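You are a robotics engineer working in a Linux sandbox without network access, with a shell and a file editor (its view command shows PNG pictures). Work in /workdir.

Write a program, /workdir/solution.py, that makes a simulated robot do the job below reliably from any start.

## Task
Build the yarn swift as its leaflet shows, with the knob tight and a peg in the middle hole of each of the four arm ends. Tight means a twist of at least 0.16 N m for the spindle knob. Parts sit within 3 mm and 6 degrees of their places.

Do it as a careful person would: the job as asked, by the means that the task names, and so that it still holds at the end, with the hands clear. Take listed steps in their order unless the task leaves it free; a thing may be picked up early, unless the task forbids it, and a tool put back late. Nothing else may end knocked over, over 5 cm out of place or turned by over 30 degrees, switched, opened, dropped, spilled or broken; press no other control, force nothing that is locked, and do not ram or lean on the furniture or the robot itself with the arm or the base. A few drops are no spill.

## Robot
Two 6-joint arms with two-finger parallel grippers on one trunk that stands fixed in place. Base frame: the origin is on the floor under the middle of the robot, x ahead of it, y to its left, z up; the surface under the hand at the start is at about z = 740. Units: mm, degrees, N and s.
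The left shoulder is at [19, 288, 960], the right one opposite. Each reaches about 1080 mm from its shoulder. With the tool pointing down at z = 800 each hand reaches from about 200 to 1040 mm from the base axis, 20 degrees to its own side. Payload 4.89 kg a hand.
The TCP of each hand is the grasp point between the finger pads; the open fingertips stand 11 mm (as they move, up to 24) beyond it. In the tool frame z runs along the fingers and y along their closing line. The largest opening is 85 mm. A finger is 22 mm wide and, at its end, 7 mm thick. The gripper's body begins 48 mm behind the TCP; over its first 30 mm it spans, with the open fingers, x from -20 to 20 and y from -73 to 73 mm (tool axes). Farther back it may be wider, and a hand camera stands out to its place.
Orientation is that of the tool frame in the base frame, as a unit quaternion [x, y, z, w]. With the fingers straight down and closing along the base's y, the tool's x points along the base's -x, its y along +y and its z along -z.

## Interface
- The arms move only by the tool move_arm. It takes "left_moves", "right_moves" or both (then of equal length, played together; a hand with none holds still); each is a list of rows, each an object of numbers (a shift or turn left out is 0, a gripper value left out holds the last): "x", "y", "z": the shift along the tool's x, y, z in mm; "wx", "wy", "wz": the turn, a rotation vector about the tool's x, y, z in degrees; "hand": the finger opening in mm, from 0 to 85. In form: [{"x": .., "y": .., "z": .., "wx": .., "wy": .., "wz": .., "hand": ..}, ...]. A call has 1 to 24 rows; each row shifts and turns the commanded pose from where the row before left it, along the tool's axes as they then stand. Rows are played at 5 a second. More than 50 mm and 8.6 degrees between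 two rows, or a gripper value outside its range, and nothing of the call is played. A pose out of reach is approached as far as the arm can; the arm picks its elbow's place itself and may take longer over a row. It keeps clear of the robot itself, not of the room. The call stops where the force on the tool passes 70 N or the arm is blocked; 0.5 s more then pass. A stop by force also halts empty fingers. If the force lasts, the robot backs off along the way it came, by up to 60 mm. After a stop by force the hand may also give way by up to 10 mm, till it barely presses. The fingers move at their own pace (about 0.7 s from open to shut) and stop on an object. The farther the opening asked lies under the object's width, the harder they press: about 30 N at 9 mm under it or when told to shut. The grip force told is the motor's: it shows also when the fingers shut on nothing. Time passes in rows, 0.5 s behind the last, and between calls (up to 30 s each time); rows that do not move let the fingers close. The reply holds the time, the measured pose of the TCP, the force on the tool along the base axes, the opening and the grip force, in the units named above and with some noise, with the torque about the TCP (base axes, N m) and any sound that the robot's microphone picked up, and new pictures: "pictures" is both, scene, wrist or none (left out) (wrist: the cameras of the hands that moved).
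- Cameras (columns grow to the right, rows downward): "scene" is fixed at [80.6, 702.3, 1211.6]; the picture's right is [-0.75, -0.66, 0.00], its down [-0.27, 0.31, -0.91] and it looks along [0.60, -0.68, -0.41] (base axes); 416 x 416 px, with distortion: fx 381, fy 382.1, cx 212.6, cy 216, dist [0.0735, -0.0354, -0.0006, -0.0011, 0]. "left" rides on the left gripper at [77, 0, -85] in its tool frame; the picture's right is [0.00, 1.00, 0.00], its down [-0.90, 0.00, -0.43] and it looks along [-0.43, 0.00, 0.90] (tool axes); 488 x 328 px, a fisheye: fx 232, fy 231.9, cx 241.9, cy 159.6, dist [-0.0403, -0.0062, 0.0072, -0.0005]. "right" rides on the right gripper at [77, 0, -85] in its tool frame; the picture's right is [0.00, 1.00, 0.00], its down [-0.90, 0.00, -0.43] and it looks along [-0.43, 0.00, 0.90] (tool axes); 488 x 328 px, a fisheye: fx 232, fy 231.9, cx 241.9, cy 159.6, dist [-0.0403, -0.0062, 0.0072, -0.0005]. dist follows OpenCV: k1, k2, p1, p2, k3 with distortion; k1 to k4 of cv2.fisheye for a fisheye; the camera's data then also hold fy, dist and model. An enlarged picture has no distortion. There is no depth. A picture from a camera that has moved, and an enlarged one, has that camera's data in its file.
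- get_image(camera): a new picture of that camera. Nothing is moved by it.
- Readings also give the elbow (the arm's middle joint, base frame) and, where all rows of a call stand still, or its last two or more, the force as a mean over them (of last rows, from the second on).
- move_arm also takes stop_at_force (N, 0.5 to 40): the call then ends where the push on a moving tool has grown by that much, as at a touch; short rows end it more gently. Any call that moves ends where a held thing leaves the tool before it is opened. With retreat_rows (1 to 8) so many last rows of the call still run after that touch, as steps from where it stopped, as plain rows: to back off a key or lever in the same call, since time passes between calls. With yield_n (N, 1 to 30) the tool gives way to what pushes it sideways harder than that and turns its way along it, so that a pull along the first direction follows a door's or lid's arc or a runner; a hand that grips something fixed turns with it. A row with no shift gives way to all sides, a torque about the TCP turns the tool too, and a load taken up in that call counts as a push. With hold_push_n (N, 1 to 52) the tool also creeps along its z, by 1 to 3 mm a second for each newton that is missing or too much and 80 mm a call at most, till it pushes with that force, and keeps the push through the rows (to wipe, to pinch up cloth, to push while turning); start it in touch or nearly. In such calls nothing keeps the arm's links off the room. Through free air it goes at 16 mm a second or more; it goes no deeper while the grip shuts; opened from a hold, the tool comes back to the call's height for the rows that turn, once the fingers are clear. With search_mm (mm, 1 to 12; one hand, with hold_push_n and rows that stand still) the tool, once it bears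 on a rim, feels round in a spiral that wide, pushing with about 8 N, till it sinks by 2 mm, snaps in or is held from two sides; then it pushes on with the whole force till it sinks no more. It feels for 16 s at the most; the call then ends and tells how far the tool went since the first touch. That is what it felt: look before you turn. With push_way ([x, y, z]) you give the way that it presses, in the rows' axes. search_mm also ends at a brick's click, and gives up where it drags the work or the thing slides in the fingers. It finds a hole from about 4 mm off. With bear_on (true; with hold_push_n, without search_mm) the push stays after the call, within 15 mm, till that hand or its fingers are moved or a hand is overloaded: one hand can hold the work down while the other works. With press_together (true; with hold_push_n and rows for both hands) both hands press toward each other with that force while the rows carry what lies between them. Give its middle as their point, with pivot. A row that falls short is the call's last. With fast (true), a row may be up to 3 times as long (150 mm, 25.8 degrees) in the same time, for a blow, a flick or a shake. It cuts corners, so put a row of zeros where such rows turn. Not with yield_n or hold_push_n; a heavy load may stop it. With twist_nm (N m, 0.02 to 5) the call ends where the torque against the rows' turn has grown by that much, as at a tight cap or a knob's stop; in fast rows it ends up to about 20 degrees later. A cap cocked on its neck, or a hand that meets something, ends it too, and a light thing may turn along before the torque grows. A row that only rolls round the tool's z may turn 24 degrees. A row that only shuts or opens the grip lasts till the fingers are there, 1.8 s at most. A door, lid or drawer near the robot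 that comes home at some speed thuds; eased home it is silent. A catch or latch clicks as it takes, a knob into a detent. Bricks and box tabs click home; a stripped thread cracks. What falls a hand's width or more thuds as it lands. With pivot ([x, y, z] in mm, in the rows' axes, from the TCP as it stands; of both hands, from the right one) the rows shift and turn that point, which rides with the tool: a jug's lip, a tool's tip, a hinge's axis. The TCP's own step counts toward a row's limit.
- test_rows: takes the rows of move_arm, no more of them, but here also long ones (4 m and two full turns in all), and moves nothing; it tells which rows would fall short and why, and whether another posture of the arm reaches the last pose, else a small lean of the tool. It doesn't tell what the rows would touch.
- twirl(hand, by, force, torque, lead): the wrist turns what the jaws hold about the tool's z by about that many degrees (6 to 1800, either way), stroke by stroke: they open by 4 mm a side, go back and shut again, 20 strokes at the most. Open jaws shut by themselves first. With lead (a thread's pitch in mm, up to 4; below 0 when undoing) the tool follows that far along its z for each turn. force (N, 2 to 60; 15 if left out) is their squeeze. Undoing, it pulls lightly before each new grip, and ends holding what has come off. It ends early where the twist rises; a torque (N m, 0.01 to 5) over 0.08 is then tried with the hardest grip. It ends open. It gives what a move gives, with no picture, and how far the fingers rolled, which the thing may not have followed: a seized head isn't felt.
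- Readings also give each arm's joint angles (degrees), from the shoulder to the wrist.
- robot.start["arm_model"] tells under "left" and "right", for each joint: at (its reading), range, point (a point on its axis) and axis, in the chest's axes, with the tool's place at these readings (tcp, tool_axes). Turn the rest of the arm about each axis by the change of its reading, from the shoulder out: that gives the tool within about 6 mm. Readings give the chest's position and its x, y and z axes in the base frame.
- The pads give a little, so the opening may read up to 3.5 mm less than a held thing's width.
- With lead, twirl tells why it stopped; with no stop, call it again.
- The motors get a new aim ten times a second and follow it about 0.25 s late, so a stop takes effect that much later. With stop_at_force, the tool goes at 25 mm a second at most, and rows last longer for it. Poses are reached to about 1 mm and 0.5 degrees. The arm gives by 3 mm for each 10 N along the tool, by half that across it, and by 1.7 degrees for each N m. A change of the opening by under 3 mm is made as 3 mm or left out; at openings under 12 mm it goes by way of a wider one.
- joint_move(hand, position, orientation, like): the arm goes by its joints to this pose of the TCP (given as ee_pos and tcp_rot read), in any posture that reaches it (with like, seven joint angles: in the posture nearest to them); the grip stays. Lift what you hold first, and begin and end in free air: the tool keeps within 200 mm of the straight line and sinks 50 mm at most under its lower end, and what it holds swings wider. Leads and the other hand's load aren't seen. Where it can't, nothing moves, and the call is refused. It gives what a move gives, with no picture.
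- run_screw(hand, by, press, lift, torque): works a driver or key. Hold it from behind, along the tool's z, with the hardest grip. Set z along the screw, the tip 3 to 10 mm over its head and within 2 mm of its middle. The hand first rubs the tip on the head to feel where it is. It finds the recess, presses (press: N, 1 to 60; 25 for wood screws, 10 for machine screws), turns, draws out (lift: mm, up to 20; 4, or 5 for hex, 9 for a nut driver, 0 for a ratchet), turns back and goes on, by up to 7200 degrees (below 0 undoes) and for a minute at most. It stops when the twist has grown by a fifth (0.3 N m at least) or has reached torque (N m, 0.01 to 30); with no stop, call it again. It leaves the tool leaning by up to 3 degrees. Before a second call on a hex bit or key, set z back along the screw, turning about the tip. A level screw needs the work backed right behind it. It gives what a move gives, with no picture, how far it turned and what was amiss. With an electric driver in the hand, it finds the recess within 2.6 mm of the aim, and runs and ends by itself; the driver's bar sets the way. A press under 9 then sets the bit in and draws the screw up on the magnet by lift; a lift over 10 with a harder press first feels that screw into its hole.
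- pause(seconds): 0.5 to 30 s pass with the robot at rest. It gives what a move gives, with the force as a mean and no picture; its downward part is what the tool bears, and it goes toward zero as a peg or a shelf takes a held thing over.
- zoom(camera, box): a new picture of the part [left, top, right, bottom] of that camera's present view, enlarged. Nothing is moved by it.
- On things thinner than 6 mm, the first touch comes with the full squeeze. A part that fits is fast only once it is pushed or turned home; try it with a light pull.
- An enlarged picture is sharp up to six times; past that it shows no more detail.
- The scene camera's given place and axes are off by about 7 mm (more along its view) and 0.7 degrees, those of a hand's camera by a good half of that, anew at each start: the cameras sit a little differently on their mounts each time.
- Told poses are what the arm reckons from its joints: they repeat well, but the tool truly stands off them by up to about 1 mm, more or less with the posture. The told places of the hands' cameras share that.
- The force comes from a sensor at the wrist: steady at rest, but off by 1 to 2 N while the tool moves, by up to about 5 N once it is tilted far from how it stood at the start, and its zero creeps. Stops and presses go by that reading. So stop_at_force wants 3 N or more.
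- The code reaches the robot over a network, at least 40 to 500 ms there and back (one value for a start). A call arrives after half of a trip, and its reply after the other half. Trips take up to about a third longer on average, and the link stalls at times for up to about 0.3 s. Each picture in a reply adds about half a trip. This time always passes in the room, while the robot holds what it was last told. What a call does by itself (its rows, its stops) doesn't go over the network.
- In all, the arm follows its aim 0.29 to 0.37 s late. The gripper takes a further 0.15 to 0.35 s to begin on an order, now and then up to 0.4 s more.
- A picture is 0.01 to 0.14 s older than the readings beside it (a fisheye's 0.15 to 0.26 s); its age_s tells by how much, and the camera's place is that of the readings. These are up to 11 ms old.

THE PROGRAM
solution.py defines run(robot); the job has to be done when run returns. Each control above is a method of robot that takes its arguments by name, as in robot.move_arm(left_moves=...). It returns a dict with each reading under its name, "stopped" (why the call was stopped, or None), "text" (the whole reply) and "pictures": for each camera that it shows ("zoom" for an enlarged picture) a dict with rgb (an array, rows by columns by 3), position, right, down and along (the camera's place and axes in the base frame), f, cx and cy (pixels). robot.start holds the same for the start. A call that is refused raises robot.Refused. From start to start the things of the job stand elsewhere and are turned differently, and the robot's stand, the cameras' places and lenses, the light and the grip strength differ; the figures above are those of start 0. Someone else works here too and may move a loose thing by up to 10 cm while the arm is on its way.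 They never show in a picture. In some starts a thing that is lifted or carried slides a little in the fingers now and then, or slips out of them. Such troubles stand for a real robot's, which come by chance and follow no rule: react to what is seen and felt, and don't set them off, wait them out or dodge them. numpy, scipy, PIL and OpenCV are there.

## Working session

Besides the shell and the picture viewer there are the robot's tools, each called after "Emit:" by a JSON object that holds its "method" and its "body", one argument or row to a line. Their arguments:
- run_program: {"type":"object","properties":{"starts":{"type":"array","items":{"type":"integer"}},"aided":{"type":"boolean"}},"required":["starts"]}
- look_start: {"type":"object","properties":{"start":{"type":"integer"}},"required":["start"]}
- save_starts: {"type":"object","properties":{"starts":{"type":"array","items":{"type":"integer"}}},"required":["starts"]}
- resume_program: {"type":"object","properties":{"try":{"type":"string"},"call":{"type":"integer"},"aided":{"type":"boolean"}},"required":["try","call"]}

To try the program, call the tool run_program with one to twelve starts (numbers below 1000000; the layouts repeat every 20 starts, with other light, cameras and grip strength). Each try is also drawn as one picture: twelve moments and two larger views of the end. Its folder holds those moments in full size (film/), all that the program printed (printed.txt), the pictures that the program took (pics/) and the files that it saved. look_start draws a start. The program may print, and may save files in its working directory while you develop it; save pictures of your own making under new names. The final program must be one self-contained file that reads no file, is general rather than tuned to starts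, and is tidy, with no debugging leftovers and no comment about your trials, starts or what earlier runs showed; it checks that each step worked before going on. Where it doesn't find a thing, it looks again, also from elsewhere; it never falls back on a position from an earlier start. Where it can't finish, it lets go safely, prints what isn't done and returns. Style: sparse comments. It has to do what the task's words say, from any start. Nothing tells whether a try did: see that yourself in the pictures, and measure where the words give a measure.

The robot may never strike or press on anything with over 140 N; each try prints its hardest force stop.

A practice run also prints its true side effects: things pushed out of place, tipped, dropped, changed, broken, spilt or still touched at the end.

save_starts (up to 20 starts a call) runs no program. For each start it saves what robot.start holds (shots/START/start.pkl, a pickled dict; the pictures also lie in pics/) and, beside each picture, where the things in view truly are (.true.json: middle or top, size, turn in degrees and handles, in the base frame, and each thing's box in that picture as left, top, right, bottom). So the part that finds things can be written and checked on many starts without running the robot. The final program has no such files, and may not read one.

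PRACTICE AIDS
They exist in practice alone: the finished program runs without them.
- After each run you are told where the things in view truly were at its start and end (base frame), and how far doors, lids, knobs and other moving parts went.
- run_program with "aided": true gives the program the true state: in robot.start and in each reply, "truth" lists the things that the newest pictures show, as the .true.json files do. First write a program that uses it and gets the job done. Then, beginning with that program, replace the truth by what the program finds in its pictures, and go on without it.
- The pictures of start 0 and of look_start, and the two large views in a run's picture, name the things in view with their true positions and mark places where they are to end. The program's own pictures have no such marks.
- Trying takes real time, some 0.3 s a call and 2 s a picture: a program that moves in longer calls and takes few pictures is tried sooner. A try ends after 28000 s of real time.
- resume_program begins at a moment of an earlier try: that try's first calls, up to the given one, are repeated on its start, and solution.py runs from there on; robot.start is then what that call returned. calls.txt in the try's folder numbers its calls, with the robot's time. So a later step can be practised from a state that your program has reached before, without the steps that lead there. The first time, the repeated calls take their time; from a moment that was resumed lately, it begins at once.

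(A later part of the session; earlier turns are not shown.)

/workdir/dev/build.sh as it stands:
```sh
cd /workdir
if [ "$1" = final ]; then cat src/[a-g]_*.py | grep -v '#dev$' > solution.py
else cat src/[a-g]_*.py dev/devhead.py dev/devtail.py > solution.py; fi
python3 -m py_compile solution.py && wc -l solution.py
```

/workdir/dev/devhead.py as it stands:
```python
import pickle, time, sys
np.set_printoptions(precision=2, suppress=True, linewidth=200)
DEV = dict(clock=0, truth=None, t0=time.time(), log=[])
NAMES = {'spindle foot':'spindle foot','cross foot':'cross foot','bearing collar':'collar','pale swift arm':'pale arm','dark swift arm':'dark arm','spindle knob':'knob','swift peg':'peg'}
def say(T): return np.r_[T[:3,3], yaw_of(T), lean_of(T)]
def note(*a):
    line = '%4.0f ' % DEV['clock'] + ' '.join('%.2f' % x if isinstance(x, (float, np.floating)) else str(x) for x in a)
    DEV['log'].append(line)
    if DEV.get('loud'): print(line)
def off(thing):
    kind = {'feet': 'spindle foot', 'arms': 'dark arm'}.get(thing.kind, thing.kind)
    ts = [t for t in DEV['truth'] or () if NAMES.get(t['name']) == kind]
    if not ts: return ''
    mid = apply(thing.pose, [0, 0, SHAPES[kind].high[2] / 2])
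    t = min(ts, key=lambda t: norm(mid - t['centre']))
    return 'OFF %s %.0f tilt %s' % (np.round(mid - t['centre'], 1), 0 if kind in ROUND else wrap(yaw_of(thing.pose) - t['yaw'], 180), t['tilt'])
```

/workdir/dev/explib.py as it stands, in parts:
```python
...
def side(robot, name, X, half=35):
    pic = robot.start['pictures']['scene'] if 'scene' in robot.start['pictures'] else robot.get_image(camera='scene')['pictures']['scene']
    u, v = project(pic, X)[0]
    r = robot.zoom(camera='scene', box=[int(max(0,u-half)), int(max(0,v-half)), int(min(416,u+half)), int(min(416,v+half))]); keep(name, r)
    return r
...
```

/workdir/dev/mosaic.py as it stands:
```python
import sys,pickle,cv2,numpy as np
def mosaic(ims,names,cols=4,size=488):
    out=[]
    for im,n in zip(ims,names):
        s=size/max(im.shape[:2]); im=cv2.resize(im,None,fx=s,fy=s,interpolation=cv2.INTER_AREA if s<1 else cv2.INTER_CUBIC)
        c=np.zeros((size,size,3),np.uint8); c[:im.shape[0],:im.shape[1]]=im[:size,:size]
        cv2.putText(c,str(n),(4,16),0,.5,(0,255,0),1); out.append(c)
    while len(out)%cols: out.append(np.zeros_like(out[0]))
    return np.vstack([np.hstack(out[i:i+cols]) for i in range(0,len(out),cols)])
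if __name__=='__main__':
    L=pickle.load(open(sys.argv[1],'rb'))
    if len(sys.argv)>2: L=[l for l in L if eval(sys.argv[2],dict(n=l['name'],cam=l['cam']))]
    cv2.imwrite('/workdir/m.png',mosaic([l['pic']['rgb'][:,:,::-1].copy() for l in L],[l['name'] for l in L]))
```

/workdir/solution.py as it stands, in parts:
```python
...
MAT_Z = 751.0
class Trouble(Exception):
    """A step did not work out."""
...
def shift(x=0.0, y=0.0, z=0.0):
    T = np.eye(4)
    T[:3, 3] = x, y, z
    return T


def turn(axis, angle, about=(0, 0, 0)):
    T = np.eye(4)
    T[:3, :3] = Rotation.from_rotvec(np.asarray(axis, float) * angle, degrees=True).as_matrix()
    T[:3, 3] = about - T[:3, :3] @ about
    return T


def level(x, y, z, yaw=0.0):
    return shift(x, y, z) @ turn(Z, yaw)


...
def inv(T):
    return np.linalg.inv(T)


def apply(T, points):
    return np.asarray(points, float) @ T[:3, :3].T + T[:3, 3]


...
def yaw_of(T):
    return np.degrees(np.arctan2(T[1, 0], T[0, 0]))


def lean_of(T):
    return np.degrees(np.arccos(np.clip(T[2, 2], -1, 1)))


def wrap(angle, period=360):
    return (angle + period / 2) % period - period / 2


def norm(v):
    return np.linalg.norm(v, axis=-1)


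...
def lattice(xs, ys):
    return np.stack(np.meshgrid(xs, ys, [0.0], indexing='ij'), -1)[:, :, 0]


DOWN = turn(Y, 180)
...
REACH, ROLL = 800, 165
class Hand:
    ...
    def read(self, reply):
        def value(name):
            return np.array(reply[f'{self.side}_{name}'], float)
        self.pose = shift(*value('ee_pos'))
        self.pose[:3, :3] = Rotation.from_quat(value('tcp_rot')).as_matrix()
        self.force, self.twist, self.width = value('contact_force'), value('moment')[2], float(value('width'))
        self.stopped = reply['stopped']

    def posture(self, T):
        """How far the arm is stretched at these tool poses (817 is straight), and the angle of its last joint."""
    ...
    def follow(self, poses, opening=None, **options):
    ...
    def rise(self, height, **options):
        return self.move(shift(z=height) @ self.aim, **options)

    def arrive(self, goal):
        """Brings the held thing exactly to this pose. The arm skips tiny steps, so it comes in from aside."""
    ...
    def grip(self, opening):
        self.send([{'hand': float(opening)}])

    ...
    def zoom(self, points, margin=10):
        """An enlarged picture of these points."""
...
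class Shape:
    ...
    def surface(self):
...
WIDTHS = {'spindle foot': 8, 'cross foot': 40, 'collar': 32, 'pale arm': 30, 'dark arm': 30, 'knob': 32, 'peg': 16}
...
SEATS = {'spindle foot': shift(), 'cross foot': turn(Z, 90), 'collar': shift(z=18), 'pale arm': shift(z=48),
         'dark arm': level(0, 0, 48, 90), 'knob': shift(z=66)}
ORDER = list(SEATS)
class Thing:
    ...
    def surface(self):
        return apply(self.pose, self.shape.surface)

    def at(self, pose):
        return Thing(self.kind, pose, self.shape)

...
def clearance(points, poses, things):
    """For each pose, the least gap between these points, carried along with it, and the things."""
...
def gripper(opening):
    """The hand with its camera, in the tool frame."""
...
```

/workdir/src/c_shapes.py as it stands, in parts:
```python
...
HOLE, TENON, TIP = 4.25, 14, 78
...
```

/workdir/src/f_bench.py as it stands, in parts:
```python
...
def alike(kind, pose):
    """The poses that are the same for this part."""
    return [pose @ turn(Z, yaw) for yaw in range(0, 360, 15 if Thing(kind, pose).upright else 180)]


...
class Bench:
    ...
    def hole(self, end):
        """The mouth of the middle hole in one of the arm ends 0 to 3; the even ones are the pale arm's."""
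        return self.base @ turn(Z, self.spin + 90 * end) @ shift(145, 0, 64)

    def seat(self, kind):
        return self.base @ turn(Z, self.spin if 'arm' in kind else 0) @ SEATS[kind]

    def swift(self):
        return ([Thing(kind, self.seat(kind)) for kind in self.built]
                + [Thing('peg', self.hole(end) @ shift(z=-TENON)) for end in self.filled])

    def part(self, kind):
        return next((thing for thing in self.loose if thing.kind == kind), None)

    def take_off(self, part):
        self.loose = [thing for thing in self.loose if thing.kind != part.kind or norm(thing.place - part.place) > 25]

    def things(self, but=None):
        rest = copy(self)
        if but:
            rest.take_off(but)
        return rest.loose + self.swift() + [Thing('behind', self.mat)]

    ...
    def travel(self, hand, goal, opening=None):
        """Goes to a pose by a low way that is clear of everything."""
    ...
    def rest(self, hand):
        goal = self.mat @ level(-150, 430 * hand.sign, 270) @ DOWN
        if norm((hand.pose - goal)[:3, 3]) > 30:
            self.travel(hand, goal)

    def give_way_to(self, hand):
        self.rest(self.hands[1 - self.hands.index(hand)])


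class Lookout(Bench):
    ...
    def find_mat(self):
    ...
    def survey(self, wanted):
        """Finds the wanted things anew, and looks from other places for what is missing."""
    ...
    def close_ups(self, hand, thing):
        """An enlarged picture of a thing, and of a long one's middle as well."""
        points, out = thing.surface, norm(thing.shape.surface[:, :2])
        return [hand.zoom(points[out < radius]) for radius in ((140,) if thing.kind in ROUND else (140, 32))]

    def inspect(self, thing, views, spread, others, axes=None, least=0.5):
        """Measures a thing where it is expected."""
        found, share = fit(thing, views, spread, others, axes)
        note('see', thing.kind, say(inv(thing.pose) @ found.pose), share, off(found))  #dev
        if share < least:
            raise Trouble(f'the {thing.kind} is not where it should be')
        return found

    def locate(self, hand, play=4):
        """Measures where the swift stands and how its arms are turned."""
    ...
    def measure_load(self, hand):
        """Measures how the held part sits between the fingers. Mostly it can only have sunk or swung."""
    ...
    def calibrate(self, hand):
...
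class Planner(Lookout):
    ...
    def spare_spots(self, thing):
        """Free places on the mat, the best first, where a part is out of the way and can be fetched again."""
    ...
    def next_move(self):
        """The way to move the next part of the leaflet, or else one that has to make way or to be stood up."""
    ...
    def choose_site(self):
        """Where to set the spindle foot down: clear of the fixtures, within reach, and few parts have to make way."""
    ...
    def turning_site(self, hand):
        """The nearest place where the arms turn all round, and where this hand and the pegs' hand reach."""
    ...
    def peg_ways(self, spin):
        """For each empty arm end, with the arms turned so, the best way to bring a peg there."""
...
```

```bash
cd /workdir; cat > src/g_job.py <<'EOF'


# ---------------------------------------------------------------- the job

TIGHT = 0.22


class Job(Planner):
    def __init__(self, robot):
        super().__init__(robot)
        self.calibrated, self.tight = [], False

    def wanted(self):
        """What should be in sight on the mat."""
        away = self.built + [hand.held.kind for hand in self.hands if hand.held]
        return ['swift'] * bool(self.built) + [kind for kind in ORDER if kind not in away] + ['peg']

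    # ------------------------------------------------------------ handling

    def descend(self, hand, goal, kind):
        if not hand.move(goal, settle=2, stop_at_force=4):
            raise Trouble(f'the hand touched something on its way down to the {kind}')

    def close_on(self, hand, kind):
        hand.grip(max(WIDTHS[kind] - 12, 0))
        note('gripped', kind, hand.side, hand.width, hand.force)  #dev
        if abs(hand.width + 1 - WIDTHS[kind]) > 4:
            raise Trouble(f'the fingers did not close on the {kind}')

    def pick(self, way):
        hand, thing, others = way.hand, way.thing, self.things(but=way.thing)
        self.give_way_to(hand)
        self.travel(hand, shift(z=HOVER) @ thing.pose @ way.grip, WIDTHS[thing.kind] + 14)
        for height, play in ((35, 8), (0, 3)):
            spread = (play, play, 0, 0, 0, 0 if thing.upright else play / 3)
            thing = self.inspect(thing, self.close_ups(hand, thing), spread, others, shift(*thing.surface.mean(0)))
            self.descend(hand, shift(z=height) @ thing.pose @ way.grip, thing.kind)
        self.close_on(hand, thing.kind)
        self.take_off(way.thing)
        hand.held = thing.at(inv(hand.pose) @ thing.pose)
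        hand.rise(20, step=10)

    def release(self, hand, kind):
        hand.held = None
        hand.grip(WIDTHS[kind] + 14)
        hand.rise(HOVER - 10, step=25, settle=2)

    def put(self, hand, goal):
        """Lays the held part on the mat."""
        self.travel(hand, shift(z=20) @ goal @ inv(hand.held.pose))
        self.measure_load(hand)
        tool = goal @ inv(hand.held.pose)
        if hand.move(shift(z=8) @ tool, stop_at_force=4):
            hand.move(shift(z=-5) @ tool, step=2, stop_at_force=3)
        load = hand.load
        note('put', load.kind, say(inv(goal) @ load.pose), hand.force)  #dev
        if load.place[2] > MAT_Z + 6:
            raise Trouble(f'something is in the way of the {load.kind}')
        self.release(hand, load.kind)
        load = load.at(level(*load.place[:2], MAT_Z, yaw_of(load.pose)))
        spread = (6, 6, 0, 0, 0, 0 if load.upright else 2)
        self.loose.append(self.inspect(load, self.close_ups(hand, load), spread, self.things()))

    def lower(self, hand, height):
        """Slides the held part down the spindle to this height, feeling for the hole or the notch where it catches."""
        for attempt in range(5):
            hand.rise(height - 3 - hand.load.place[2], step=2, stop_at_force=3)
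            short = hand.load.place[2] - height
            note('lower', hand.held.kind, short, hand.force, bool(hand.stopped))  #dev
            if short < 3.5 or attempt == 4:
                return short < 3.5
            if short < 12 and (hand.held.kind, attempt % 2) in (('cross foot', 0), ('cross foot', 1), ('dark arm', 1)):
                hand.follow([turn(Z, angle, hand.load.place) @ hand.aim for angle in (1, 2, 1, 0, -1, -2, -1, 0)], hold_push_n=3)
            else:
                hand.follow([hand.aim] * 2, hold_push_n=3, search_mm=2 + attempt // 2)
            note('felt', hand.load.place[2] - height, hand.force)  #dev

    def stack(self, hand, goal):
        """Sets the held part on the spindle."""
        kind = hand.held.kind
        facing, above = inv(self.seat(kind)) @ goal, TIP - SEATS[kind][2, 3]
        self.travel(hand, shift(z=above + 14) @ goal @ inv(hand.held.pose))
        for _ in range(3):
            self.locate(hand)
            seen = self.measure_load(hand)
            goal = self.seat(kind) @ facing
            tool = goal @ inv(hand.held.pose)
            if not seen or clearance(gripper(WIDTHS[kind] + 14).surface, [tool], self.swift())[0] < 1.5:
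                raise Trouble(f'the {kind} has slid too far in the fingers')
            hand.arrive(shift(z=above + 5) @ tool)
            if self.lower(hand, goal[2, 3] + (6 if kind == 'knob' else 0)):
                break
            hand.rise(self.base[2, 3] + TIP + 14 - hand.load.place[2], step=10, settle=2)
        else:
            raise Trouble(f'the {kind} would not go on the spindle')
        self.release(hand, kind)
        if self.gap_under(hand, Thing(kind, goal)) > (10 if kind == 'knob' else 4):
            raise Trouble(f'the {kind} is not seated')
        self.built.append(kind)

    def gap_under(self, hand, thing):
        """How far a part on the spindle stands above its seat."""
        spread, others = (0.7, 0.7, 12, 0, 0, 0 if thing.upright else 3), [t for t in self.things() if t.kind != thing.kind]
        return self.inspect(thing, self.close_ups(hand, thing), spread, others, least=0.4).place[2] - thing.place[2]

    # ------------------------------------------------------------ feet, collar and arms

    def get_ready(self):
        if self.mat is None:
            self.find_mat()
        if len(self.calibrated) < 2:
            self.survey(['stand', 'pale arm'])
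        for hand in self.hands:
            if hand.side not in self.calibrated:
                self.calibrate(hand)
                self.calibrated.append(hand.side)
        self.survey(['stand', *self.wanted()])

    def build(self):
        if not self.built:
            self.base = self.choose_site()
        while len(self.built) < len(ORDER):
            way = self.next_move()
            if way is None:
                raise Trouble(f'no way to bring the {ORDER[len(self.built)]} to its place')
            self.pick(way)
            if norm((way.goal - self.base)[:2, 3]) > 1:
                self.put(way.hand, way.goal)
            elif self.built:
                self.stack(way.hand, way.goal)
            else:
                self.put(way.hand, way.goal)
                self.base = self.loose.pop().pose
                self.built.append(way.thing.kind)

    # ------------------------------------------------------------ the knob

    def take_knob(self, hand):
        """Grips the knob with the wrist wound back; tells the twist that the sensor shows without load."""
        tools = np.array([level(*self.base[:2, 3], MAT_Z + 96, yaw) @ DOWN for yaw in range(0, 360, 2)])
        tool = tools[np.argmin(np.abs(hand.posture(tools)[1] - hand.sign * (ROLL - 3)))]
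        if norm((hand.pose - tool)[:3, 3]) > 15:
            self.travel(hand, shift(z=40) @ tool, 46)
            self.descend(hand, tool, 'knob')
        else:
            hand.grip(42)
            hand.roll(hand.sign * (hand.posture(hand.aim)[1] - hand.posture(tool)[1]), 23)
            hand.move(shift(3, 3, 3) @ tool, tool)
        zero = hand.twist
        self.close_on(hand, 'knob')
        return zero

    def stroke(self, hand):
        """Turns the knob step by step, by nearly a turn or till it is tight; tells the twist on it."""
        zero = self.take_knob(hand)
        hand.rise(-1.2)
        twist = firm = 0
        while twist < TIGHT and firm < 12 and hand.sign * hand.posture(hand.aim)[1] > 18 - ROLL:
            firm = firm + 1 if twist > 0.07 else 0
            if firm in (5, 7, 9):
                # the feet turn along on the mat unless they are pressed down
                hand.rise(-1.5)
            hand.roll(4 if firm else 18, 9)
            twist = hand.twist - zero
            note('  twist', twist, hand.force) if twist > 0.07 else None  #dev
        note('stroke', twist, hand.force, hand.width)  #dev
        return twist

    def tighten(self):
        """Runs the knob on, slides the swift by it to where the arms can turn, and makes it tight."""
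        hand = min(self.hands, key=lambda hand: hand.posture(self.base @ shift(z=130) @ DOWN)[0] + norm((hand.pose - self.base)[:3, 3]) / 4)
        self.give_way_to(hand)
        self.travel(hand, level(*self.base[:2, 3], MAT_Z + 165) @ DOWN, 46)
        self.locate(hand)
        for count in range(11):
            twist = self.stroke(hand)
            if count == 1 or (count == 0 and twist >= TIGHT):
                self.slide(hand)
            if twist >= TIGHT:
                break
        self.release(hand, 'knob')
        self.locate(hand, 14)
        if twist < TIGHT or self.gap_under(hand, Thing('knob', self.seat('knob'))) > 4:
            raise Trouble('the knob did not get tight')
        self.tight = True

    def slide(self, hand):
        way = (self.turning_site(hand) - self.base[:3, 3]) * [1, 1, 0]
        if norm(way) > 8:
            self.base = shift(*way) @ self.base
            if not hand.move(shift(*way) @ hand.aim, stop_at_force=12):
                raise Trouble('the swift caught on something')

    # ------------------------------------------------------------ the pegs

    def turn_arms(self, spin):
        """Turns the arms to this angle on the feet, holding one of them near the hub."""
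        def arc(end, angle):
            tool = self.hole(end) @ shift(-85, 0, 10) @ DOWN
            return [turn(Z, a, self.base[:3, 3]) @ tool for a in np.linspace(0, angle, int(abs(angle) / 7) + 2)]

        def strain(hand, end, angle):
            stretch, roll = hand.posture(shift(z=HOVER) @ arc(end, angle))
            return max(np.abs(np.unwrap(roll, period=360)).max() - ROLL, stretch.max() - REACH) + abs(angle) / 10

        angle = wrap(spin - self.spin)
        hand, end, angle = min(product(self.hands, range(4), (angle, angle - 360 * np.sign(angle))), key=lambda way: strain(*way))
        self.give_way_to(hand)
        self.travel(hand, shift(z=HOVER) @ arc(end, angle)[0], 44)
        self.locate(hand, 8)
        poses = arc(end, angle + wrap(spin - self.spin - angle))
        self.descend(hand, poses[0], 'arm')
        self.close_on(hand, 'pale arm')
        self.spin = spin
        if not hand.follow(poses[1:] + poses[-1:], stop_at_force=12):
            raise Trouble('the arms do not turn freely')
        self.release(hand, 'pale arm')
        self.locate(hand, 8)

    def find_hole(self, hand, end):
        """Measures the mouth of a middle hole. The arm lies level unless the picture clearly shows it tipped."""
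        hub = self.hole(end) @ shift(-145, 0, -16)
        arm, others = Thing('dark arm' if end % 2 else 'pale arm', hub), [t for t in self.swift() if 'arm' not in t.kind]
        views = [hand.zoom(apply(hub, lattice(xs, (-20, 20)).reshape(-1, 3) + 16 * Z)) for xs in ((30, 205), (100, 190))]
        found = self.inspect(arm, views, (4, 4, 0, 0.5, 5, 6), others)
        if lean_of(found.pose) < 1.3:
            found = self.inspect(arm.at(level(*found.place, yaw_of(found.pose))), views, (2, 2, 0, 0, 0, 0.7), others)
        self.spin = wrap(self.spin + wrap(yaw_of(found.pose) - yaw_of(hub)))
        self.base = shift(*(found.place - arm.place)[:2]) @ self.base
        return found.pose @ shift(145, 0, 16)

    def push_peg(self, hand, end):
        """The arm tips under the least push, so the peg is leaned along with it before it is pushed home."""
        for _ in range(4):
            mouth = self.find_hole(hand, end)
            self.measure_load(hand)
            tool = level(*mouth[:3, 3], yaw_of(hand.load.pose)) @ inv(hand.held.pose)
            hand.arrive(shift(z=5) @ tool)
            hand.rise(-28, step=1.5, stop_at_force=3)
            note('peg touch', apply(inv(mouth), hand.load.place), hand.force, bool(hand.stopped))  #dev
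            hand.move(turn(mouth[:3, 1], 5.5, hand.load.place + 2 * Z) @ hand.aim, step=2)
            hand.move(shift(*-20 * hand.load.pose[:3, 2]) @ hand.aim, step=1.5, stop_at_force=11)
            depth = MAT_Z + 64 - hand.load.place[2]
            note('peg push', apply(inv(mouth), hand.load.place), hand.force, bool(hand.stopped))  #dev
            if depth > 25:
                hand.move(shift(z=MAT_Z + 64 - TENON - mouth[2, 3]) @ tool, step=2)
                note('peg level', hand.force)  #dev
                return
            hand.move(shift(z=-8) @ tool, step=3)
            hand.rise(24, step=5, settle=3)
        raise Trouble('a peg would not go into its hole')

    def set_peg(self, hand, ends):
        """Sets the held peg in one of these arm ends."""
        goals = [self.hole(end) @ level(0, 0, -TENON, yaw) for end in ends for yaw in (0, 180)]
        best = self.reachable(hand, goals)
        if best is None:
            raise Trouble('no empty hole is within reach')
        end = ends[best // 2]
        self.travel(hand, shift(z=TENON + 16) @ goals[best] @ inv(hand.held.pose))
        self.push_peg(hand, end)
        self.release(hand, 'peg')
        peg = Thing('peg', self.find_hole(hand, end) @ shift(z=-TENON))
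        found = self.inspect(peg, self.close_ups(hand, peg), (0.5, 0.5, 14, 2, 2, 0), self.swift())
        if found.place[2] > peg.place[2] + 3:
            raise Trouble('a peg is not home')
        self.filled.append(end)

    def set_pegs(self):
        """Pegs are pushed in with the arms over the feet, or the swift would tip."""
        while empty := [end for end in range(4) if end not in self.filled]:
            holder = next((hand for hand in self.hands if hand.held), None)
            if holder:
                self.set_peg(holder, empty)
            elif abs(wrap(self.spin, 90)) < 10 and (ways := self.peg_ways(self.spin)):
                end = min(ways, key=lambda end: ways[end].cost)
                self.pick(ways[end])
                self.set_peg(ways[end].hand, [end])
            else:
                spin = max((0, 180, 90, -90), key=lambda spin: len(self.peg_ways(spin)) - spin % 180 / 200 - abs(wrap(spin - self.spin)) / 900)
                if abs(wrap(spin - self.spin)) < 10:
                    raise Trouble('no way to bring a peg to an empty hole')
                self.turn_arms(spin)
        if abs(wrap(self.spin, 180)) > 3:
            self.turn_arms(self.spin - wrap(self.spin, 180))

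    # ------------------------------------------------------------ mishaps

    def reachable(self, hand, goals):
        """Which of these goals suits the present hold best, or None."""
        tools = np.array(goals) @ inv(hand.held.pose)
        stretch, roll = hand.posture(shift(z=HOVER) @ tools)
        gaps = clearance(gripper(WIDTHS[hand.held.kind] + 14).surface, tools, self.things())
        cost = np.where((stretch < REACH + 5) & (np.abs(roll) < ROLL) & (gaps > 2), stretch + np.abs(roll), np.inf)
        return cost.argmin() if cost.min() < np.inf else None

    def lay_aside(self, hand):
        kind = hand.held.kind
        for spot in self.spare_spots(hand.load):
            goals = alike(kind, spot)
            if (best := self.reachable(hand, goals)) is not None:
                self.give_way_to(hand)
                return self.put(hand, goals[best])
        raise Trouble(f'no free place for the {kind}')

    def back_off(self):
        for hand in self.hands:
            if hand.pose[2, 3] < MAT_Z + 200:
                if not hand.held:
                    hand.grip(min(max(hand.width + 10, 22), 85))
                hand.rise(MAT_Z + 205 - hand.pose[2, 3], step=15)

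    def recover(self):
        """After a mishap: hands up, a new look at everything, and a held part back on the mat."""
        self.back_off()
        if len(self.calibrated) == 2 and self.part('stand'):
            self.survey(self.wanted())
        for hand in self.hands:
            if hand.held and hand.held.kind != 'peg':
                self.lay_aside(hand)

    def work(self, steps):
        """Does the steps, starting anew after each mishap. Tells what is left."""
        mishaps = Counter()
        while steps and sum(mishaps.values()) < 16 and self.variety < 4:
            try:
                if mishaps:
                    self.recover()
                while steps:
                    steps[0]()
                    steps.pop(0)
                    self.variety = 0
            except Trouble as trouble:
                print('Mishap:', trouble)
                note('TROUBLE', trouble)  #dev
                self.variety = mishaps[str(trouble)]
                mishaps[str(trouble)] += 1
        for hand in self.hands:
            self.rest(hand)
        return steps


def run(robot):
    job = Job(robot)
    left = job.work([job.get_ready, job.build, job.tighten, job.set_pegs])
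    print('Not done: ' + ', '.join(step.__name__ for step in left) if left else 'The swift is built.')
EOF
cat > dev/devtail.py <<'EOF'


_fit, _run = fit, run
FITS, PICS, SNAPS = [], [], []
def pack(t): return (t.kind, t.pose, None if t.kind != 'hand' else [k for k in range(87) if gripper(k) is t.shape][0])
def fit(thing, views, spread, others=(), axes=None):
    out = _fit(thing, views, spread, others, axes)
    FITS.append(dict(clock=DEV['clock'], thing=pack(thing), spread=spread, others=[pack(t) for t in others], axes=axes, out=out[0].pose, share=out[1],
                     views=[(v.picture['n'], v.pose, [pack(t) for t in v.blinds]) for v in views], truth=DEV['truth']))
    return out
class Tap:
    def __init__(s, robot): s.r, s.Refused = robot, robot.Refused; s.start = s.see(robot.start); DEV['calls'] = 0
    def see(s, r):
        DEV['calls'] = DEV.get('calls', 0) + 1
        DEV['clock'] = r.get('clock') or DEV['clock']
        if r.get('truth'): DEV['truth'] = r['truth']
        for p in (r.get('pictures') or {}).values():
            p['n'] = len(PICS); PICS.append({**p, 'clock': DEV['clock'], 'rgb': cv2.imencode('.jpg', p['rgb'], [1, 97])[1]})
        for l in r['text'].split('\n'):
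            if any(w in l for w in ('thud', 'crack', 'click', 'short', 'limit', 'felt', 'search', 'sank')): note('   TEXT', l[:200])
        return r
    def __getattr__(s, name): return lambda **k: s.see(getattr(s.r, name)(**k))
def snap(name):
    old = getattr(Job, name)
    def new(self, *a):
        SNAPS.append(dict(name=name, call=DEV['calls'], clock=DEV['clock'], args=[x.side if isinstance(x, Hand) else None if isinstance(x, Way) else x for x in a],
                          job={**{k: copy(getattr(self, k)) for k in ('mat', 'base', 'built', 'filled', 'spin', 'calibrated', 'tight')}, 'loose': [pack(t) for t in self.loose]},
                          hands=[(h.mount, h.held and pack(h.held), h.aim, h.camera) for h in self.hands]))
        note('--', name, a[0].thing.kind if a and isinstance(a[0], Way) else '', 'call', DEV['calls'])
        return old(self, *a)
    new.__name__ = name
    setattr(Job, name, new)
for name in ('pick', 'stack', 'lower', 'tighten', 'set_pegs', 'set_peg', 'turn_arms', 'recover'): snap(name)
def restore(robot, s):
    start = robot.pause(seconds=.5)
    start['pictures'] = {side: robot.get_image(camera=side)['pictures'][side] for side in ('left', 'right')}
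    robot.start = start
    job = Job(robot); job.__dict__.update(s['job']); job.loose = [Thing(k, T) for k, T, _ in job.loose]
    for h, (mount, held, aim, camera) in zip(job.hands, s['hands']): h.mount, h.held, h.aim, h.camera = mount, held and Thing(*held[:2]), aim, camera
    args = [job.hands[a == 'right'] if isinstance(a, str) else a for a in s['args']]
    return job, args
def onward(job):
    left = job.work([job.build] + [job.tighten] * (not job.tight) + [job.set_pegs]); print('left', [s.__name__ for s in left])
RESUME = None
def run(robot):
    import traceback
    try:
        RESUME(*restore(Tap(robot), STATE)) if RESUME else _run(Tap(robot))
    except Exception:
        DEV['log'].append(traceback.format_exc()); print(traceback.format_exc()[-600:])
    finally:
        print('clock %.0f real %.0f' % (DEV['clock'], time.time() - DEV['t0']))
        open('notes.txt', 'w').write('\n'.join(DEV['log']) + '\n')
        pickle.dump(dict(fits=FITS, pics=PICS), open('log.pkl', 'wb')); pickle.dump(SNAPS, open('snaps.pkl', 'wb'))
EOF
cat > dev/resume.py <<'EOF'
"usage: resume.py RUN CALL [file with def RESUME(job, args)] ; builds solution.py that starts from the snapshot at that call"
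import sys, pickle, base64, os
os.system('sh /workdir/dev/build.sh')
s = [s for s in pickle.load(open(f'/workdir/runs/{sys.argv[1]}/snaps.pkl', 'rb')) if s['call'] == int(sys.argv[2])][-1]
print(s['name'], s['call'], s['clock'])
code = open(sys.argv[3]).read() if len(sys.argv) > 3 else 'def RESUME(job, args): onward(job)\n'
open('/workdir/solution.py', 'a').write(f"\nimport base64\nSTATE = pickle.loads(base64.b64decode({base64.b64encode(pickle.dumps(s))!r}))\n" + code)
EOF
cat > dev/plansim.py <<'EOF'
exec(open('/workdir/dev/lib.py').read())
class Fake:
    def __init__(s, st): s.start = st
def layouts():
    import re
    txt = open('/workdir/layouts.txt').read().split('\n')
    for s in range(20):
        items = re.findall(r'\| ([a-z ]+) (-?\d+),(-?\d+) y(-?\d+)', txt[2*s+1])
        yield s, [(n, float(x), float(y), float(a)) for n, x, y, a in items]
def bench(s, items):
    b = Job(Fake(pickle.load(open(f'/workdir/shots/{s}/start.pkl','rb'))))
    pegs = []
    for n, x, y, a in items:
        k = {'bearing collar':'collar','spindle knob':'knob'}.get(n, n)
        if k == 'board': b.mat = level(x, y, 751, wrap(a+90))
        elif k == 'peg': pegs.append((x, y)); b.loose.append(Thing('peg', shift(x, y, 753)))
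        elif k in SEATS: b.loose.append(Thing(k, level(x, y, 751, a)))
    b.loose.append(Thing('stand', level(*np.mean(pegs, 0), 751, yaw_of(b.mat))))
    for h in b.hands:
        def move(*goals, h=h, opening=None, **k):
            h.pose = h.aim = goals[-1]; h.width = opening or h.width; return True
        h.move = move; h.grip = lambda w, h=h: setattr(h, 'width', w)
        h.move(b.mat @ level(-40, 210*h.sign, 300) @ DOWN)
    return b
def carry(b, w, lift):
    h, k = w.hand, w.thing.kind
    b.give_way_to(h); b.travel(h, shift(z=HOVER) @ w.thing.pose @ w.grip, WIDTHS[k] + 14)
    h.move(shift(z=20) @ w.thing.pose @ w.grip); h.width = WIDTHS[k]; h.held = Thing(k, inv(w.grip)); b.take_off(w.thing)
    b.travel(h, shift(z=lift) @ w.goal @ w.grip); h.held = None; h.move(shift(z=70) @ w.goal @ w.grip, opening=WIDTHS[k] + 14)
def simulate(b):
    DEV['loud'] = False; DEV['log'].clear()
    t0 = time.time(); b.base = b.choose_site(); out = ['site %s %.1fs' % (say(inv(b.mat) @ b.base)[[0,1,3]].round(), time.time()-t0)]
    while len(b.built) < 6:
        w = b.next_move(); k = w.thing.kind
        if w is None: raise Trouble('no way')
        out.append('%s:%s' % (k[:4], w.hand.side[0]))
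        if norm((w.goal-b.base)[:2,3]) > 1:
            carry(b, w, 20); b.loose.append(Thing(k, w.goal)); out[-1] = 'PARK ' + out[-1]
        else:
            carry(b, w, TIP - SEATS[k][2,3] + 14 if b.built else 20); b.built.append(k)
    b.base = shift(*(b.turning_site(w.hand) - b.base[:3,3])) @ b.base
    t0 = time.time()
    while len(b.filled) < 4:
        ways = b.peg_ways(b.spin)
        if ways:
            e = min(ways, key=lambda e: ways[e].cost); carry(b, ways[e], 30); b.filled.append(e); out.append('p%d' % e)
        else:
            b.spin = max((0, 180, 90, -90), key=lambda spin: len(b.peg_ways(spin)) - spin % 180 / 200 - abs(wrap(spin - b.spin)) / 900); out.append('spin%d' % b.spin)
            if len(out) > 30: raise Trouble('loop')
    return ' '.join(out) + ' %.1fs ' % (time.time() - t0) + ' '.join(l[5:24] for l in DEV['log'] if 'travel' in l)
if __name__ == '__main__':
    for s, items in layouts():
        try: print(s, simulate(bench(s, items)))
        except Trouble as e: print(s, '!!', e)
EOF
sh dev/build.sh; timeout 550 python3 dev/plansim.py
```

```text
1422 solution.py
0 site [ 20. -10.  45.] 1.0s PARK dark:l spin:l cros:l coll:l pale:r dark:l knob:r p2 p3 p1 spin180 p0 0.2s 
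1 site [ -5.   0. 120.] 1.0s PARK dark:r spin:r cros:l coll:l pale:l dark:r knob:r p1 p2 p0 spin180 p3 0.2s 
2 site [ 20. 100.  30.] 1.0s spin:l cros:l coll:l pale:l dark:l knob:l p2 p3 p0 p1 0.2s 
3 site [  0.   0. 125.] 1.2s PARK dark:l spin:r cros:l coll:l pale:l dark:r knob:r p1 p2 p0 p3 0.3s 
4 site [ -5. -30. 125.] 1.0s PARK dark:l spin:l cros:l coll:l pale:l dark:l knob:r p1 p2 p0 spin180 p3 0.2s 
5 site [  0. -50. 120.] 1.0s PARK dark:l spin:l cros:l coll:l pale:l dark:r knob:r p1 p2 p3 p0 0.2s 
6 site [-30.  90. 110.] 1.0s PARK pale:l spin:l cros:l coll:l pale:r dark:l knob:r p1 p2 p0 spin180 p3 0.3s travel right 9.11 1
7 site [ 40. 100. 135.] 0.8s spin:l cros:l coll:l pale:l dark:l knob:l p1 p0 p2 spin180 p3 0.2s 
8 site [ 40. 130. 135.] 0.7s spin:l cros:l coll:l pale:l dark:l knob:l p1 p0 p2 spin180 p3 0.2s 
9 site [-10.   0. 120.] 1.2s PARK dark:l spin:l cros:l coll:l pale:l dark:l knob:l p1 p2 p0 spin180 p3 0.2s 
10 site [ 10. 100. 120.] 1.1s spin:r cros:l coll:l pale:l dark:r knob:r p1 p2 p0 spin180 p3 0.3s 
11 site [  0. -70. 125.] 1.5s PARK dark:l spin:l cros:l coll:l pale:l dark:r knob:r p1 p2 p0 spin180 p3 0.2s 
12 site [ 15. 120. 125.] 1.0s spin:l cros:l coll:l pale:l dark:l knob:l p1 p2 p0 spin180 p3 0.2s 
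13 site [ -0.   0. 125.] 1.4s PARK dark:l spin:l cros:l coll:l pale:l dark:r knob:r p3 p1 p2 p0 0.3s 
14 site [-10. -40. 120.] 1.1s PARK dark:l spin:l cros:l coll:l pale:l dark:l knob:r p1 p2 p0 spin180 p3 0.2s 
15 site [  0.  10. 125.] 1.1s PARK dark:l spin:l cros:l coll:l pale:l dark:l knob:l p1 p2 p0 spin180 p3 0.2s 
16 site [ 20. 100.  30.] 1.1s spin:l cros:l coll:l pale:l dark:l knob:r p2 p3 p1 spin180 p0 0.2s 
17 site [ 20. 140. 130.] 0.7s spin:r cros:l coll:l pale:l dark:l knob:r p1 p2 p0 spin180 p3 0.2s 
18 site [  0.   0. 125.] 1.2s PARK dark:r spin:l cros:l coll:l pale:l dark:r knob:r p1 p2 p0 spin180 p3 0.2s 
19 site [ -0. 100.  90.] 0.7s spin:l cros:l coll:l pale:l dark:r knob:r p1 p2 spin180 p3 p0 0.2s 
```

Emit:
{"method": "run_program", "body": {
  "starts": [0,1,8,13],
  "aided": true
}}

```text
start 0: the program ran to its end; ended at 359 s after 370 calls; force stops 0; side effects: none; picture: runs/025_start0/film.png
truly, at the start (base frame, mm): spindle foot middle [786.0, 3.0, 790.0], turned 80.0 degrees; cross foot middle [677.0, 273.0, 760.0], turned 92.0 degrees; bearing collar middle [597.0, 314.0, 766.0], turned 39.0 degrees; pale swift arm middle [526.0, 248.0, 759.0], turned -89.0 degrees; dark swift arm middle [595.0, -135.0, 759.0], turned -89.0 degrees; swift peg middle [691.0, -213.0, 810.0], turned -89.0 degrees; swift peg middle [692.0, -273.0, 810.0], turned -89.0 degrees; swift peg middle [751.0, -212.0, 810.0], turned -89.0 degrees; swift peg middle [752.0, -272.0, 810.0], turned -89.0 degrees; spindle knob middle [667.0, -95.0, 764.0], turned -16.0 degrees; swift board middle [665.0, 61.0, 753.0], turned -89.0 degrees
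truly, at the end (base frame, mm): spindle foot middle [669.0, 52.0, 790.0], turned 125.0 degrees; cross foot middle [670.0, 52.0, 760.0], turned 35.0 degrees; bearing collar middle [597.0, 314.0, 766.0], turned 39.0 degrees; pale swift arm middle [526.0, 248.0, 759.0], turned -89.0 degrees; dark swift arm middle [511.0, -186.0, 759.0], turned -89.0 degrees; swift peg middle [691.0, -213.0, 810.0], turned -89.0 degrees; swift peg middle [692.0, -273.0, 810.0], turned -89.0 degrees; swift peg middle [751.0, -212.0, 810.0], turned -89.0 degrees; swift peg middle [752.0, -272.0, 810.0], turned -89.0 degrees; spindle knob middle [667.0, -95.0, 764.0], turned -16.0 degrees
Mishap: the cross foot slipped out of the fingers
Mishap: the cross foot is not where it should be
Mishap: not found: cross foot
Mishap: not found: pale arm
Mishap: not found: cross foot
Mishap: not found: cross foot
Mishap: not found: cross foot
Mishap: not found: cross foot
Not done: build, tighten, set_pegs
clock 359 real 452

start 1: the program ran to its end; ended at 678 s after 478 calls; force stops 0; side effects: none; picture: runs/025_start1/film.png
truly, at the start (base frame, mm): spindle foot middle [887.0, -127.0, 790.0], turned 89.0 degrees; cross foot middle [851.0, 212.0, 760.0], turned -86.0 degrees; bearing collar middle [732.0, 284.0, 766.0], turned -125.0 degrees; pale swift arm middle [625.0, 200.0, 759.0], turned -90.0 degrees; dark swift arm middle [683.0, -185.0, 759.0], turned -90.0 degrees; swift peg middle [777.0, -266.0, 810.0], turned -90.0 degrees; swift peg middle [776.0, -326.0, 810.0], turned -90.0 degrees; swift peg middle [837.0, -266.0, 810.0], turned -90.0 degrees; swift peg middle [836.0, -326.0, 810.0], turned -90.0 degrees; spindle knob middle [748.0, -137.0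, 764.0], turned 74.0 degrees; swift board middle [759.0, 9.0, 753.0], turned -90.0 degrees
truly, at the end (base frame, mm): spindle foot middle [730.0, 49.0, 790.0], turned 123.0 degrees; cross foot middle [730.0, 49.0, 760.0], turned -147.0 degrees; bearing collar middle [730.0, 49.0, 784.0], turned -135.0 degrees; pale swift arm middle [730.0, 49.0, 807.0], turned -56.0 degrees; dark swift arm middle [730.0, 49.0, 807.0], turned 34.0 degrees; swift peg middle [609.0, -34.0, 855.0], turned -101.0 degrees; swift peg middle [776.0, -326.0, 810.0], turned -90.0 degrees; swift peg middle [837.0, -267.0, 810.0], turned -90.0 degrees; swift peg middle [836.0, -327.0, 810.0], turned -90.0 degrees; spindle knob middle [730.0, 49.0, 830.0], turned 102.0 degrees
Mishap: a peg is not home
Mishap: not found: peg
Mishap: not found: peg
Mishap: not found: peg
Mishap: not found: peg
Mishap: not found: peg
Not done: set_pegs
clock 678 real 1151

start 8: the program ran to its end; ended at 574 s after 471 calls; force stops 0; side effects: none; picture: runs/025_start8/film.png
truly, at the start (base frame, mm): spindle foot middle [826.0, 63.0, 790.0], turned 122.0 degrees; cross foot middle [822.0, 410.0, 760.0], turned -56.0 degrees; bearing collar middle [686.0, 377.0, 766.0], turned -31.0 degrees; pale swift arm middle [619.0, 295.0, 759.0], turned -89.0 degrees; dark swift arm middle [689.0, -88.0, 759.0], turned -89.0 degrees; swift peg middle [784.0, -166.0, 810.0], turned -89.0 degrees; swift peg middle [786.0, -226.0, 810.0], turned -89.0 degrees; swift peg middle [844.0, -165.0, 810.0], turned -89.0 degrees; swift peg middle [846.0, -225.0, 810.0], turned -89.0 degrees; spindle knob middle [768.0, -91.0, 764.0], turned -89.0 degrees; swift board middle [758.0, 108.0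, 753.0], turned -89.0 degrees
truly, at the end (base frame, mm): spindle foot middle [728.0, 65.0, 790.0], turned 131.0 degrees; cross foot middle [728.0, 65.0, 760.0], turned 41.0 degrees; bearing collar middle [728.0, 65.0, 784.0], turned -51.0 degrees; pale swift arm middle [728.0, 65.0, 807.0], turned -49.0 degrees; dark swift arm middle [728.0, 65.0, 807.0], turned 40.0 degrees; swift peg middle [617.0, -30.0, 854.0], turned -95.0 degrees; swift peg middle [786.0, -226.0, 810.0], turned -89.0 degrees; swift peg middle [844.0, -165.0, 810.0], turned -89.0 degrees; swift peg middle [846.0, -225.0, 810.0], turned -89.0 degrees; spindle knob middle [728.0, 65.0, 830.0], turned -53.0 degrees
Mishap: the dark arm is not where it should be
Mishap: not found: peg
Mishap: not found: peg
Mishap: not found: peg
Mishap: not found: peg
Mishap: not found: peg
Not done: set_pegs
clock 574 real 926

start 13: the program ran to its end; ended at 484 s after 428 calls; force stops 0; side effects: none; picture: runs/025_start13/film.png
truly, at the start (base frame, mm): spindle foot middle [716.0, 84.0, 790.0], turned -98.0 degrees; cross foot middle [642.0, 215.0, 760.0], turned -91.0 degrees; bearing collar middle [585.0, 277.0, 766.0], turned -85.0 degrees; pale swift arm middle [470.0, 154.0, 759.0], turned -91.0 degrees; dark swift arm middle [523.0, -232.0, 759.0], turned -91.0 degrees; swift peg middle [616.0, -314.0, 810.0], turned -91.0 degrees; swift peg middle [615.0, -374.0, 810.0], turned -91.0 degrees; swift peg middle [676.0, -315.0, 810.0], turned -91.0 degrees; swift peg middle [675.0, -375.0, 810.0], turned -91.0 degrees; spindle knob middle [587.0, -218.0, 764.0], turned 13.0 degrees; swift board middle [602.0, -39.0, 753.0], turned -91.0 degrees; swift leaflet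 middle [916.0, 130.0, 873.0], turned -89.0 degrees; yellow baby jumper middle [922.0, -309.0, 769.0], its own corners (two of the hem, then the upper outer ends) [[881.0, -238.0, 746.0], [988.0, -420.0, 749.0], [973.0, -280.0, 748.0], [965.0, -281.0, 745.0]], the middle of its top edge [959.0, -252.0, 759.0], 21% lying open; finishing basket middle [925.0, -325.0, 780.0], turned -90.0 degrees
truly, at the end (base frame, mm): spindle foot middle [620.0, -84.0, 790.0], turned -55.0 degrees; cross foot middle [620.0, -84.0, 760.0], turned 35.0 degrees; bearing collar middle [585.0, 277.0, 766.0], turned -85.0 degrees; pale swift arm middle [471.0, 154.0, 759.0], turned -91.0 degrees; dark swift arm middle [440.0, -276.0, 759.0], turned -91.0 degrees; swift peg middle [616.0, -314.0, 810.0], turned -91.0 degrees; swift peg middle [615.0, -374.0, 810.0], turned -91.0 degrees; swift peg middle [676.0, -315.0, 810.0], turned -91.0 degrees; swift peg middle [675.0, -375.0, 810.0], turned -91.0 degrees; spindle knob middle [587.0, -218.0, 764.0], turned 13.0 degrees
Mishap: the cross foot would not go on the spindle
Mishap: the cross foot is not seated
Mishap: not found: cross foot
Mishap: not found: pale arm
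Mishap: not found: cross foot
Mishap: not found: cross foot
Mishap: not found: cross foot
Mishap: not found: cross foot
Not done: build, tighten, set_pegs
clock 484 real 711
```

```bash
cd /workdir; sed -n '/-- tighten/,$p' runs/025_start1/notes.txt | cut -c1-150 | head -60; echo ======; sed -n '/-- set_pegs/,$p' runs/025_start8/notes.txt | cut -c1-150 | head -40
```

```text
 303 -- tighten  call 179
 305 see arms [ 2.08 -1.22 -0.5  -1.4   0.46] 0.85 OFF [-1.   0.1 -0.5] -1 tilt 0
 305 see feet [-0.11 -0.04 -0.21 -1.28  0.  ] 0.58 OFF [-1.2 -0.9 -0.2] -0 tilt 0
 315 gripped knob left 32.00 [0.3 2.1 1. ]
 338 stroke 0.01 [-0.2  0.2  0. ] 31.50
 346 gripped knob left 31.50 [-0.1  1.2  0.4]
 368 stroke 0.02 [0.3 1.1 3.5] 31.50
 368 turning site [-30.  40.   0.] 30.00 719.18
 381 gripped knob left 31.50 [0.4 3.4 2.2]
 404 stroke 0.04 [ 4.  -1.2  1.7] 31.20
 413 gripped knob left 31.50 [ 0.  -0.2  1.1]
 435 stroke 0.04 [-0.3  0.2  0.6] 31.50
 443 gripped knob left 32.00 [-0.3  0.4  0.9]
 466 stroke 0.02 [-0.6  0.7  2.7] 32.00
 474 gripped knob left 31.50 [0.  0.5 0.8]
 496 stroke 0.04 [-0.5  0.5  3.2] 31.50
 505 gripped knob left 31.20 [0.1 0.4 0.5]
 519   twist 0.14 [-0.8  0.2  0.9]
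 520   twist 0.19 [-0.3  0.3  0.2]
 521   twist 0.25 [-0.1  0.1  0.1]
 521 stroke 0.25 [-0.1  0.1  0.1] 31.20
 524 see arms [-0.76  0.95 -0.85 -0.14  0.22] 0.94 OFF [-1.2  0.3 -0.9] 0 tilt 0
 524 see feet [-0.04 -0.   -0.13 -0.55  0.  ] 0.75 OFF [-1.2  0.4 -0.1] 1 tilt 0
 524 see knob [ 0.34  0.19 -1.59 -0.    0.  ] 0.92 OFF [-0.9  0.2 -1.6] 0 tilt 0
 524 -- set_pegs  call 343
 524 -- pick peg call 343
 530 see peg [ 0.25 -0.01 -0.   -0.    0.  ] 0.79 OFF [ 0.8 -0.   0.5] 0 tilt 0
 534 see peg [-0.06 -0.28  0.   -0.    0.  ] 0.84 OFF [ 0.9 -0.3  0.5] 0 tilt 0
 538 gripped peg right 15.50 [0.  0.4 0.1]
 539 -- set_peg  call 351
 542 see dark arm [-1.1   1.98  0.   -0.12  0.01] 0.81 OFF [ 0.8 -0.7 -0. ] 0 tilt 0
 542 see dark arm [ 0.01  0.02  0.   -0.    0.  ] 0.80 OFF [ 0.8 -0.7  0. ] 0 tilt 0
 542 load peg [-0.08  0.54  0.05  0.01  0.21] 0.85 OFF [ 0.7 -0.7  0.3] 0 tilt 0
 545 arrive [-1.31  0.74  1.75] [ 0.3   0.2  -0.11]
 550 peg touch [  0.31  -0.08 -15.05] [-0.4 -0.1  0.8] True
 556 peg push [ -0.95  -0.2  -29.44] [-2.6 -1.8  9.6] False
 559 peg level [ 0.   0.4 -1.1]
 562 see dark arm [-1.03  0.4   0.   -0.47  2.84] 0.55 OFF [ 1.6 -0.6 -0. ] -0 tilt 2
 562 see peg [ 0.09 -0.02  4.27  0.    0.37] 0.97 OFF [0.1 0.3 0.5] 0 tilt 2
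 562 TROUBLE a peg is not home
 562 -- recover  call 366
 567 spot arms left [729.61  49.68 799.    33.42   0.  ] 0.64 False OFF [-0.4  0.7 -0. ] -1 tilt 2
 567 feet [726.71  47.88 751.    33.07   0.  ] 0.60 OFF [-3.3 -1.1  0. ] -90 tilt 0
 567 stand peg [1.53 2.39 0.   0.   0.  ] 0.14
 567 stand peg [-0.13 -0.19 -0.    0.    0.  ] 0.91
 567 stand peg [-0.14 -0.33 -0.    0.    0.  ] 0.87
 567 stand peg [-0.12 -0.4  -0.    0.    0.  ] 0.88
 573 stand peg [ 1.37 -1.05  0.    0.    0.  ] 0.00
 573 stand peg [ 0.07  0.02 -0.    0.    0.  ] 0.91
 573 stand peg [ 0.12 -0.06  0.    0.    0.  ] 0.91
 573 stand peg [ 0.08 -0.22  0.    0.    0.  ] 0.89
 578 stand peg [ 0.25 -0.35  0.    0.    0.  ] 0.86
 578 stand peg [1.1  2.57 0.   0.   0.  ] 0.20
 578 stand peg [ 0.   -0.41  0.   -0.    0.  ] 0.97
 578 stand peg [ 0.19 -0.48 -0.   -0.    0.  ] 0.91
 584 stand peg [ 1.93 -1.45  0.   -0.    0.  ] 0.11
 584 stand peg [-0.44 -0.22 -0.    0.    0.  ] 0.91
 584 stand peg [-0.35 -0.26  0.    0.    0.  ] 0.82
 584 stand peg [-0.41 -0.3   0.    0.    0.  ] 0.94
 584 TROUBLE not found: peg
======
 433 -- set_pegs  call 336
 433 -- pick peg call 336
 441 see peg [ 0.47  1.61  0.   -0.    0.  ] 0.79 OFF [0.4 0.6 0.5] 0 tilt 0
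 444 see peg [-0.11 -0.43  0.   -0.    0.  ] 0.91 OFF [0.7 0.2 0.5] 0 tilt 0
 448 gripped peg right 14.80 [ 0.5 -0.1  0.5]
 449 -- set_peg  call 345
 452 see dark arm [-0.26 -0.51  0.    0.39  0.21] 0.84 OFF [-0.4  0.7 -0. ] 1 tilt 0
 452 see dark arm [-0.21  0.01  0.   -0.01  0.  ] 0.85 OFF [-0.3  0.8  0. ] 1 tilt 0
 452 load peg [-0.21  0.22 -0.05 -0.    0.19] 0.86 OFF [-0.3  0.5 -0.4] 0 tilt 0
 453 arrive [-0.55 -0.02 -0.45] [0.06 0.27 0.11]
 458 peg touch [  0.45   0.99 -15.85] [0.  0.  1.3] True
 463 peg push [ -1.4    0.52 -27.69] [-0.4 -0.5  4.7] True
 466 peg level [-0.2 -0.5 -0.3]
 469 see dark arm [-0.71  0.93 -0.   -0.5   3.63] 0.49 OFF [ 0.5  0.3 -0. ] 0 tilt 2
 469 TROUBLE the dark arm is not where it should be
 469 -- recover  call 359
 473 spot arms right [727.8   64.05 799.    40.66   0.  ] 0.68 False OFF [-0.2 -1.   0. ] 1 tilt 2
 473 feet [728.51  63.94 751.    40.99   0.  ] 0.58 OFF [ 0.5 -1.1  0. ] 90 tilt 0
 473 stand peg [1.46 2.65 0.   0.   0.  ] 0.12
 473 stand peg [-0.09 -0.42 -0.    0.    0.  ] 0.89
 473 stand peg [ 0.37 -0.24  0.    0.    0.  ] 0.82
 473 stand peg [ 0.42 -0.76  0.    0.    0.  ] 0.83
 479 stand peg [ 1.15 -1.09  0.    0.    0.  ] 0.02
 479 stand peg [-0.38 -0.22 -0.    0.    0.  ] 0.73
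 479 stand peg [-0.74 -0.4  -0.    0.    0.  ] 0.95
 479 stand peg [-0.4  -0.75  0.    0.    0.  ] 0.96
 483 stand peg [-0.1   0.39 -0.    0.    0.  ] 0.89
 483 stand peg [ 2.05 -2.09  0.    0.    0.  ] 0.07
 483 stand peg [0.09 0.38 0.   0.   0.  ] 0.82
 483 stand peg [0.32 0.6  0.   0.   0.  ] 0.94
 489 stand peg [ 0.53 -1.57  0.    0.    0.  ] 0.07
 489 stand peg [-0.38 -0.3  -0.    0.    0.  ] 0.85
 489 stand peg [-0.59 -0.57 -0.    0.    0.  ] 0.88
 489 stand peg [-0.44 -0.77  0.    0.    0.  ] 0.89
 489 TROUBLE not found: peg
 489 -- recover  call 381
 493 spot arms right [728.01  63.92 799.    40.69   0.  ] 0.69 False OFF [ 0.  -1.1  0. ] 1 tilt 2
 493 feet [728.74  64.03 751.    41.08   0.  ] 0.56 OFF [ 0.7 -1.   0. ] -90 tilt 0
 493 stand peg [1.49 2.76 0.   0.   0.  ] 0.14
 493 stand peg [-0.06 -0.27 -0.    0.    0.  ] 0.84
```

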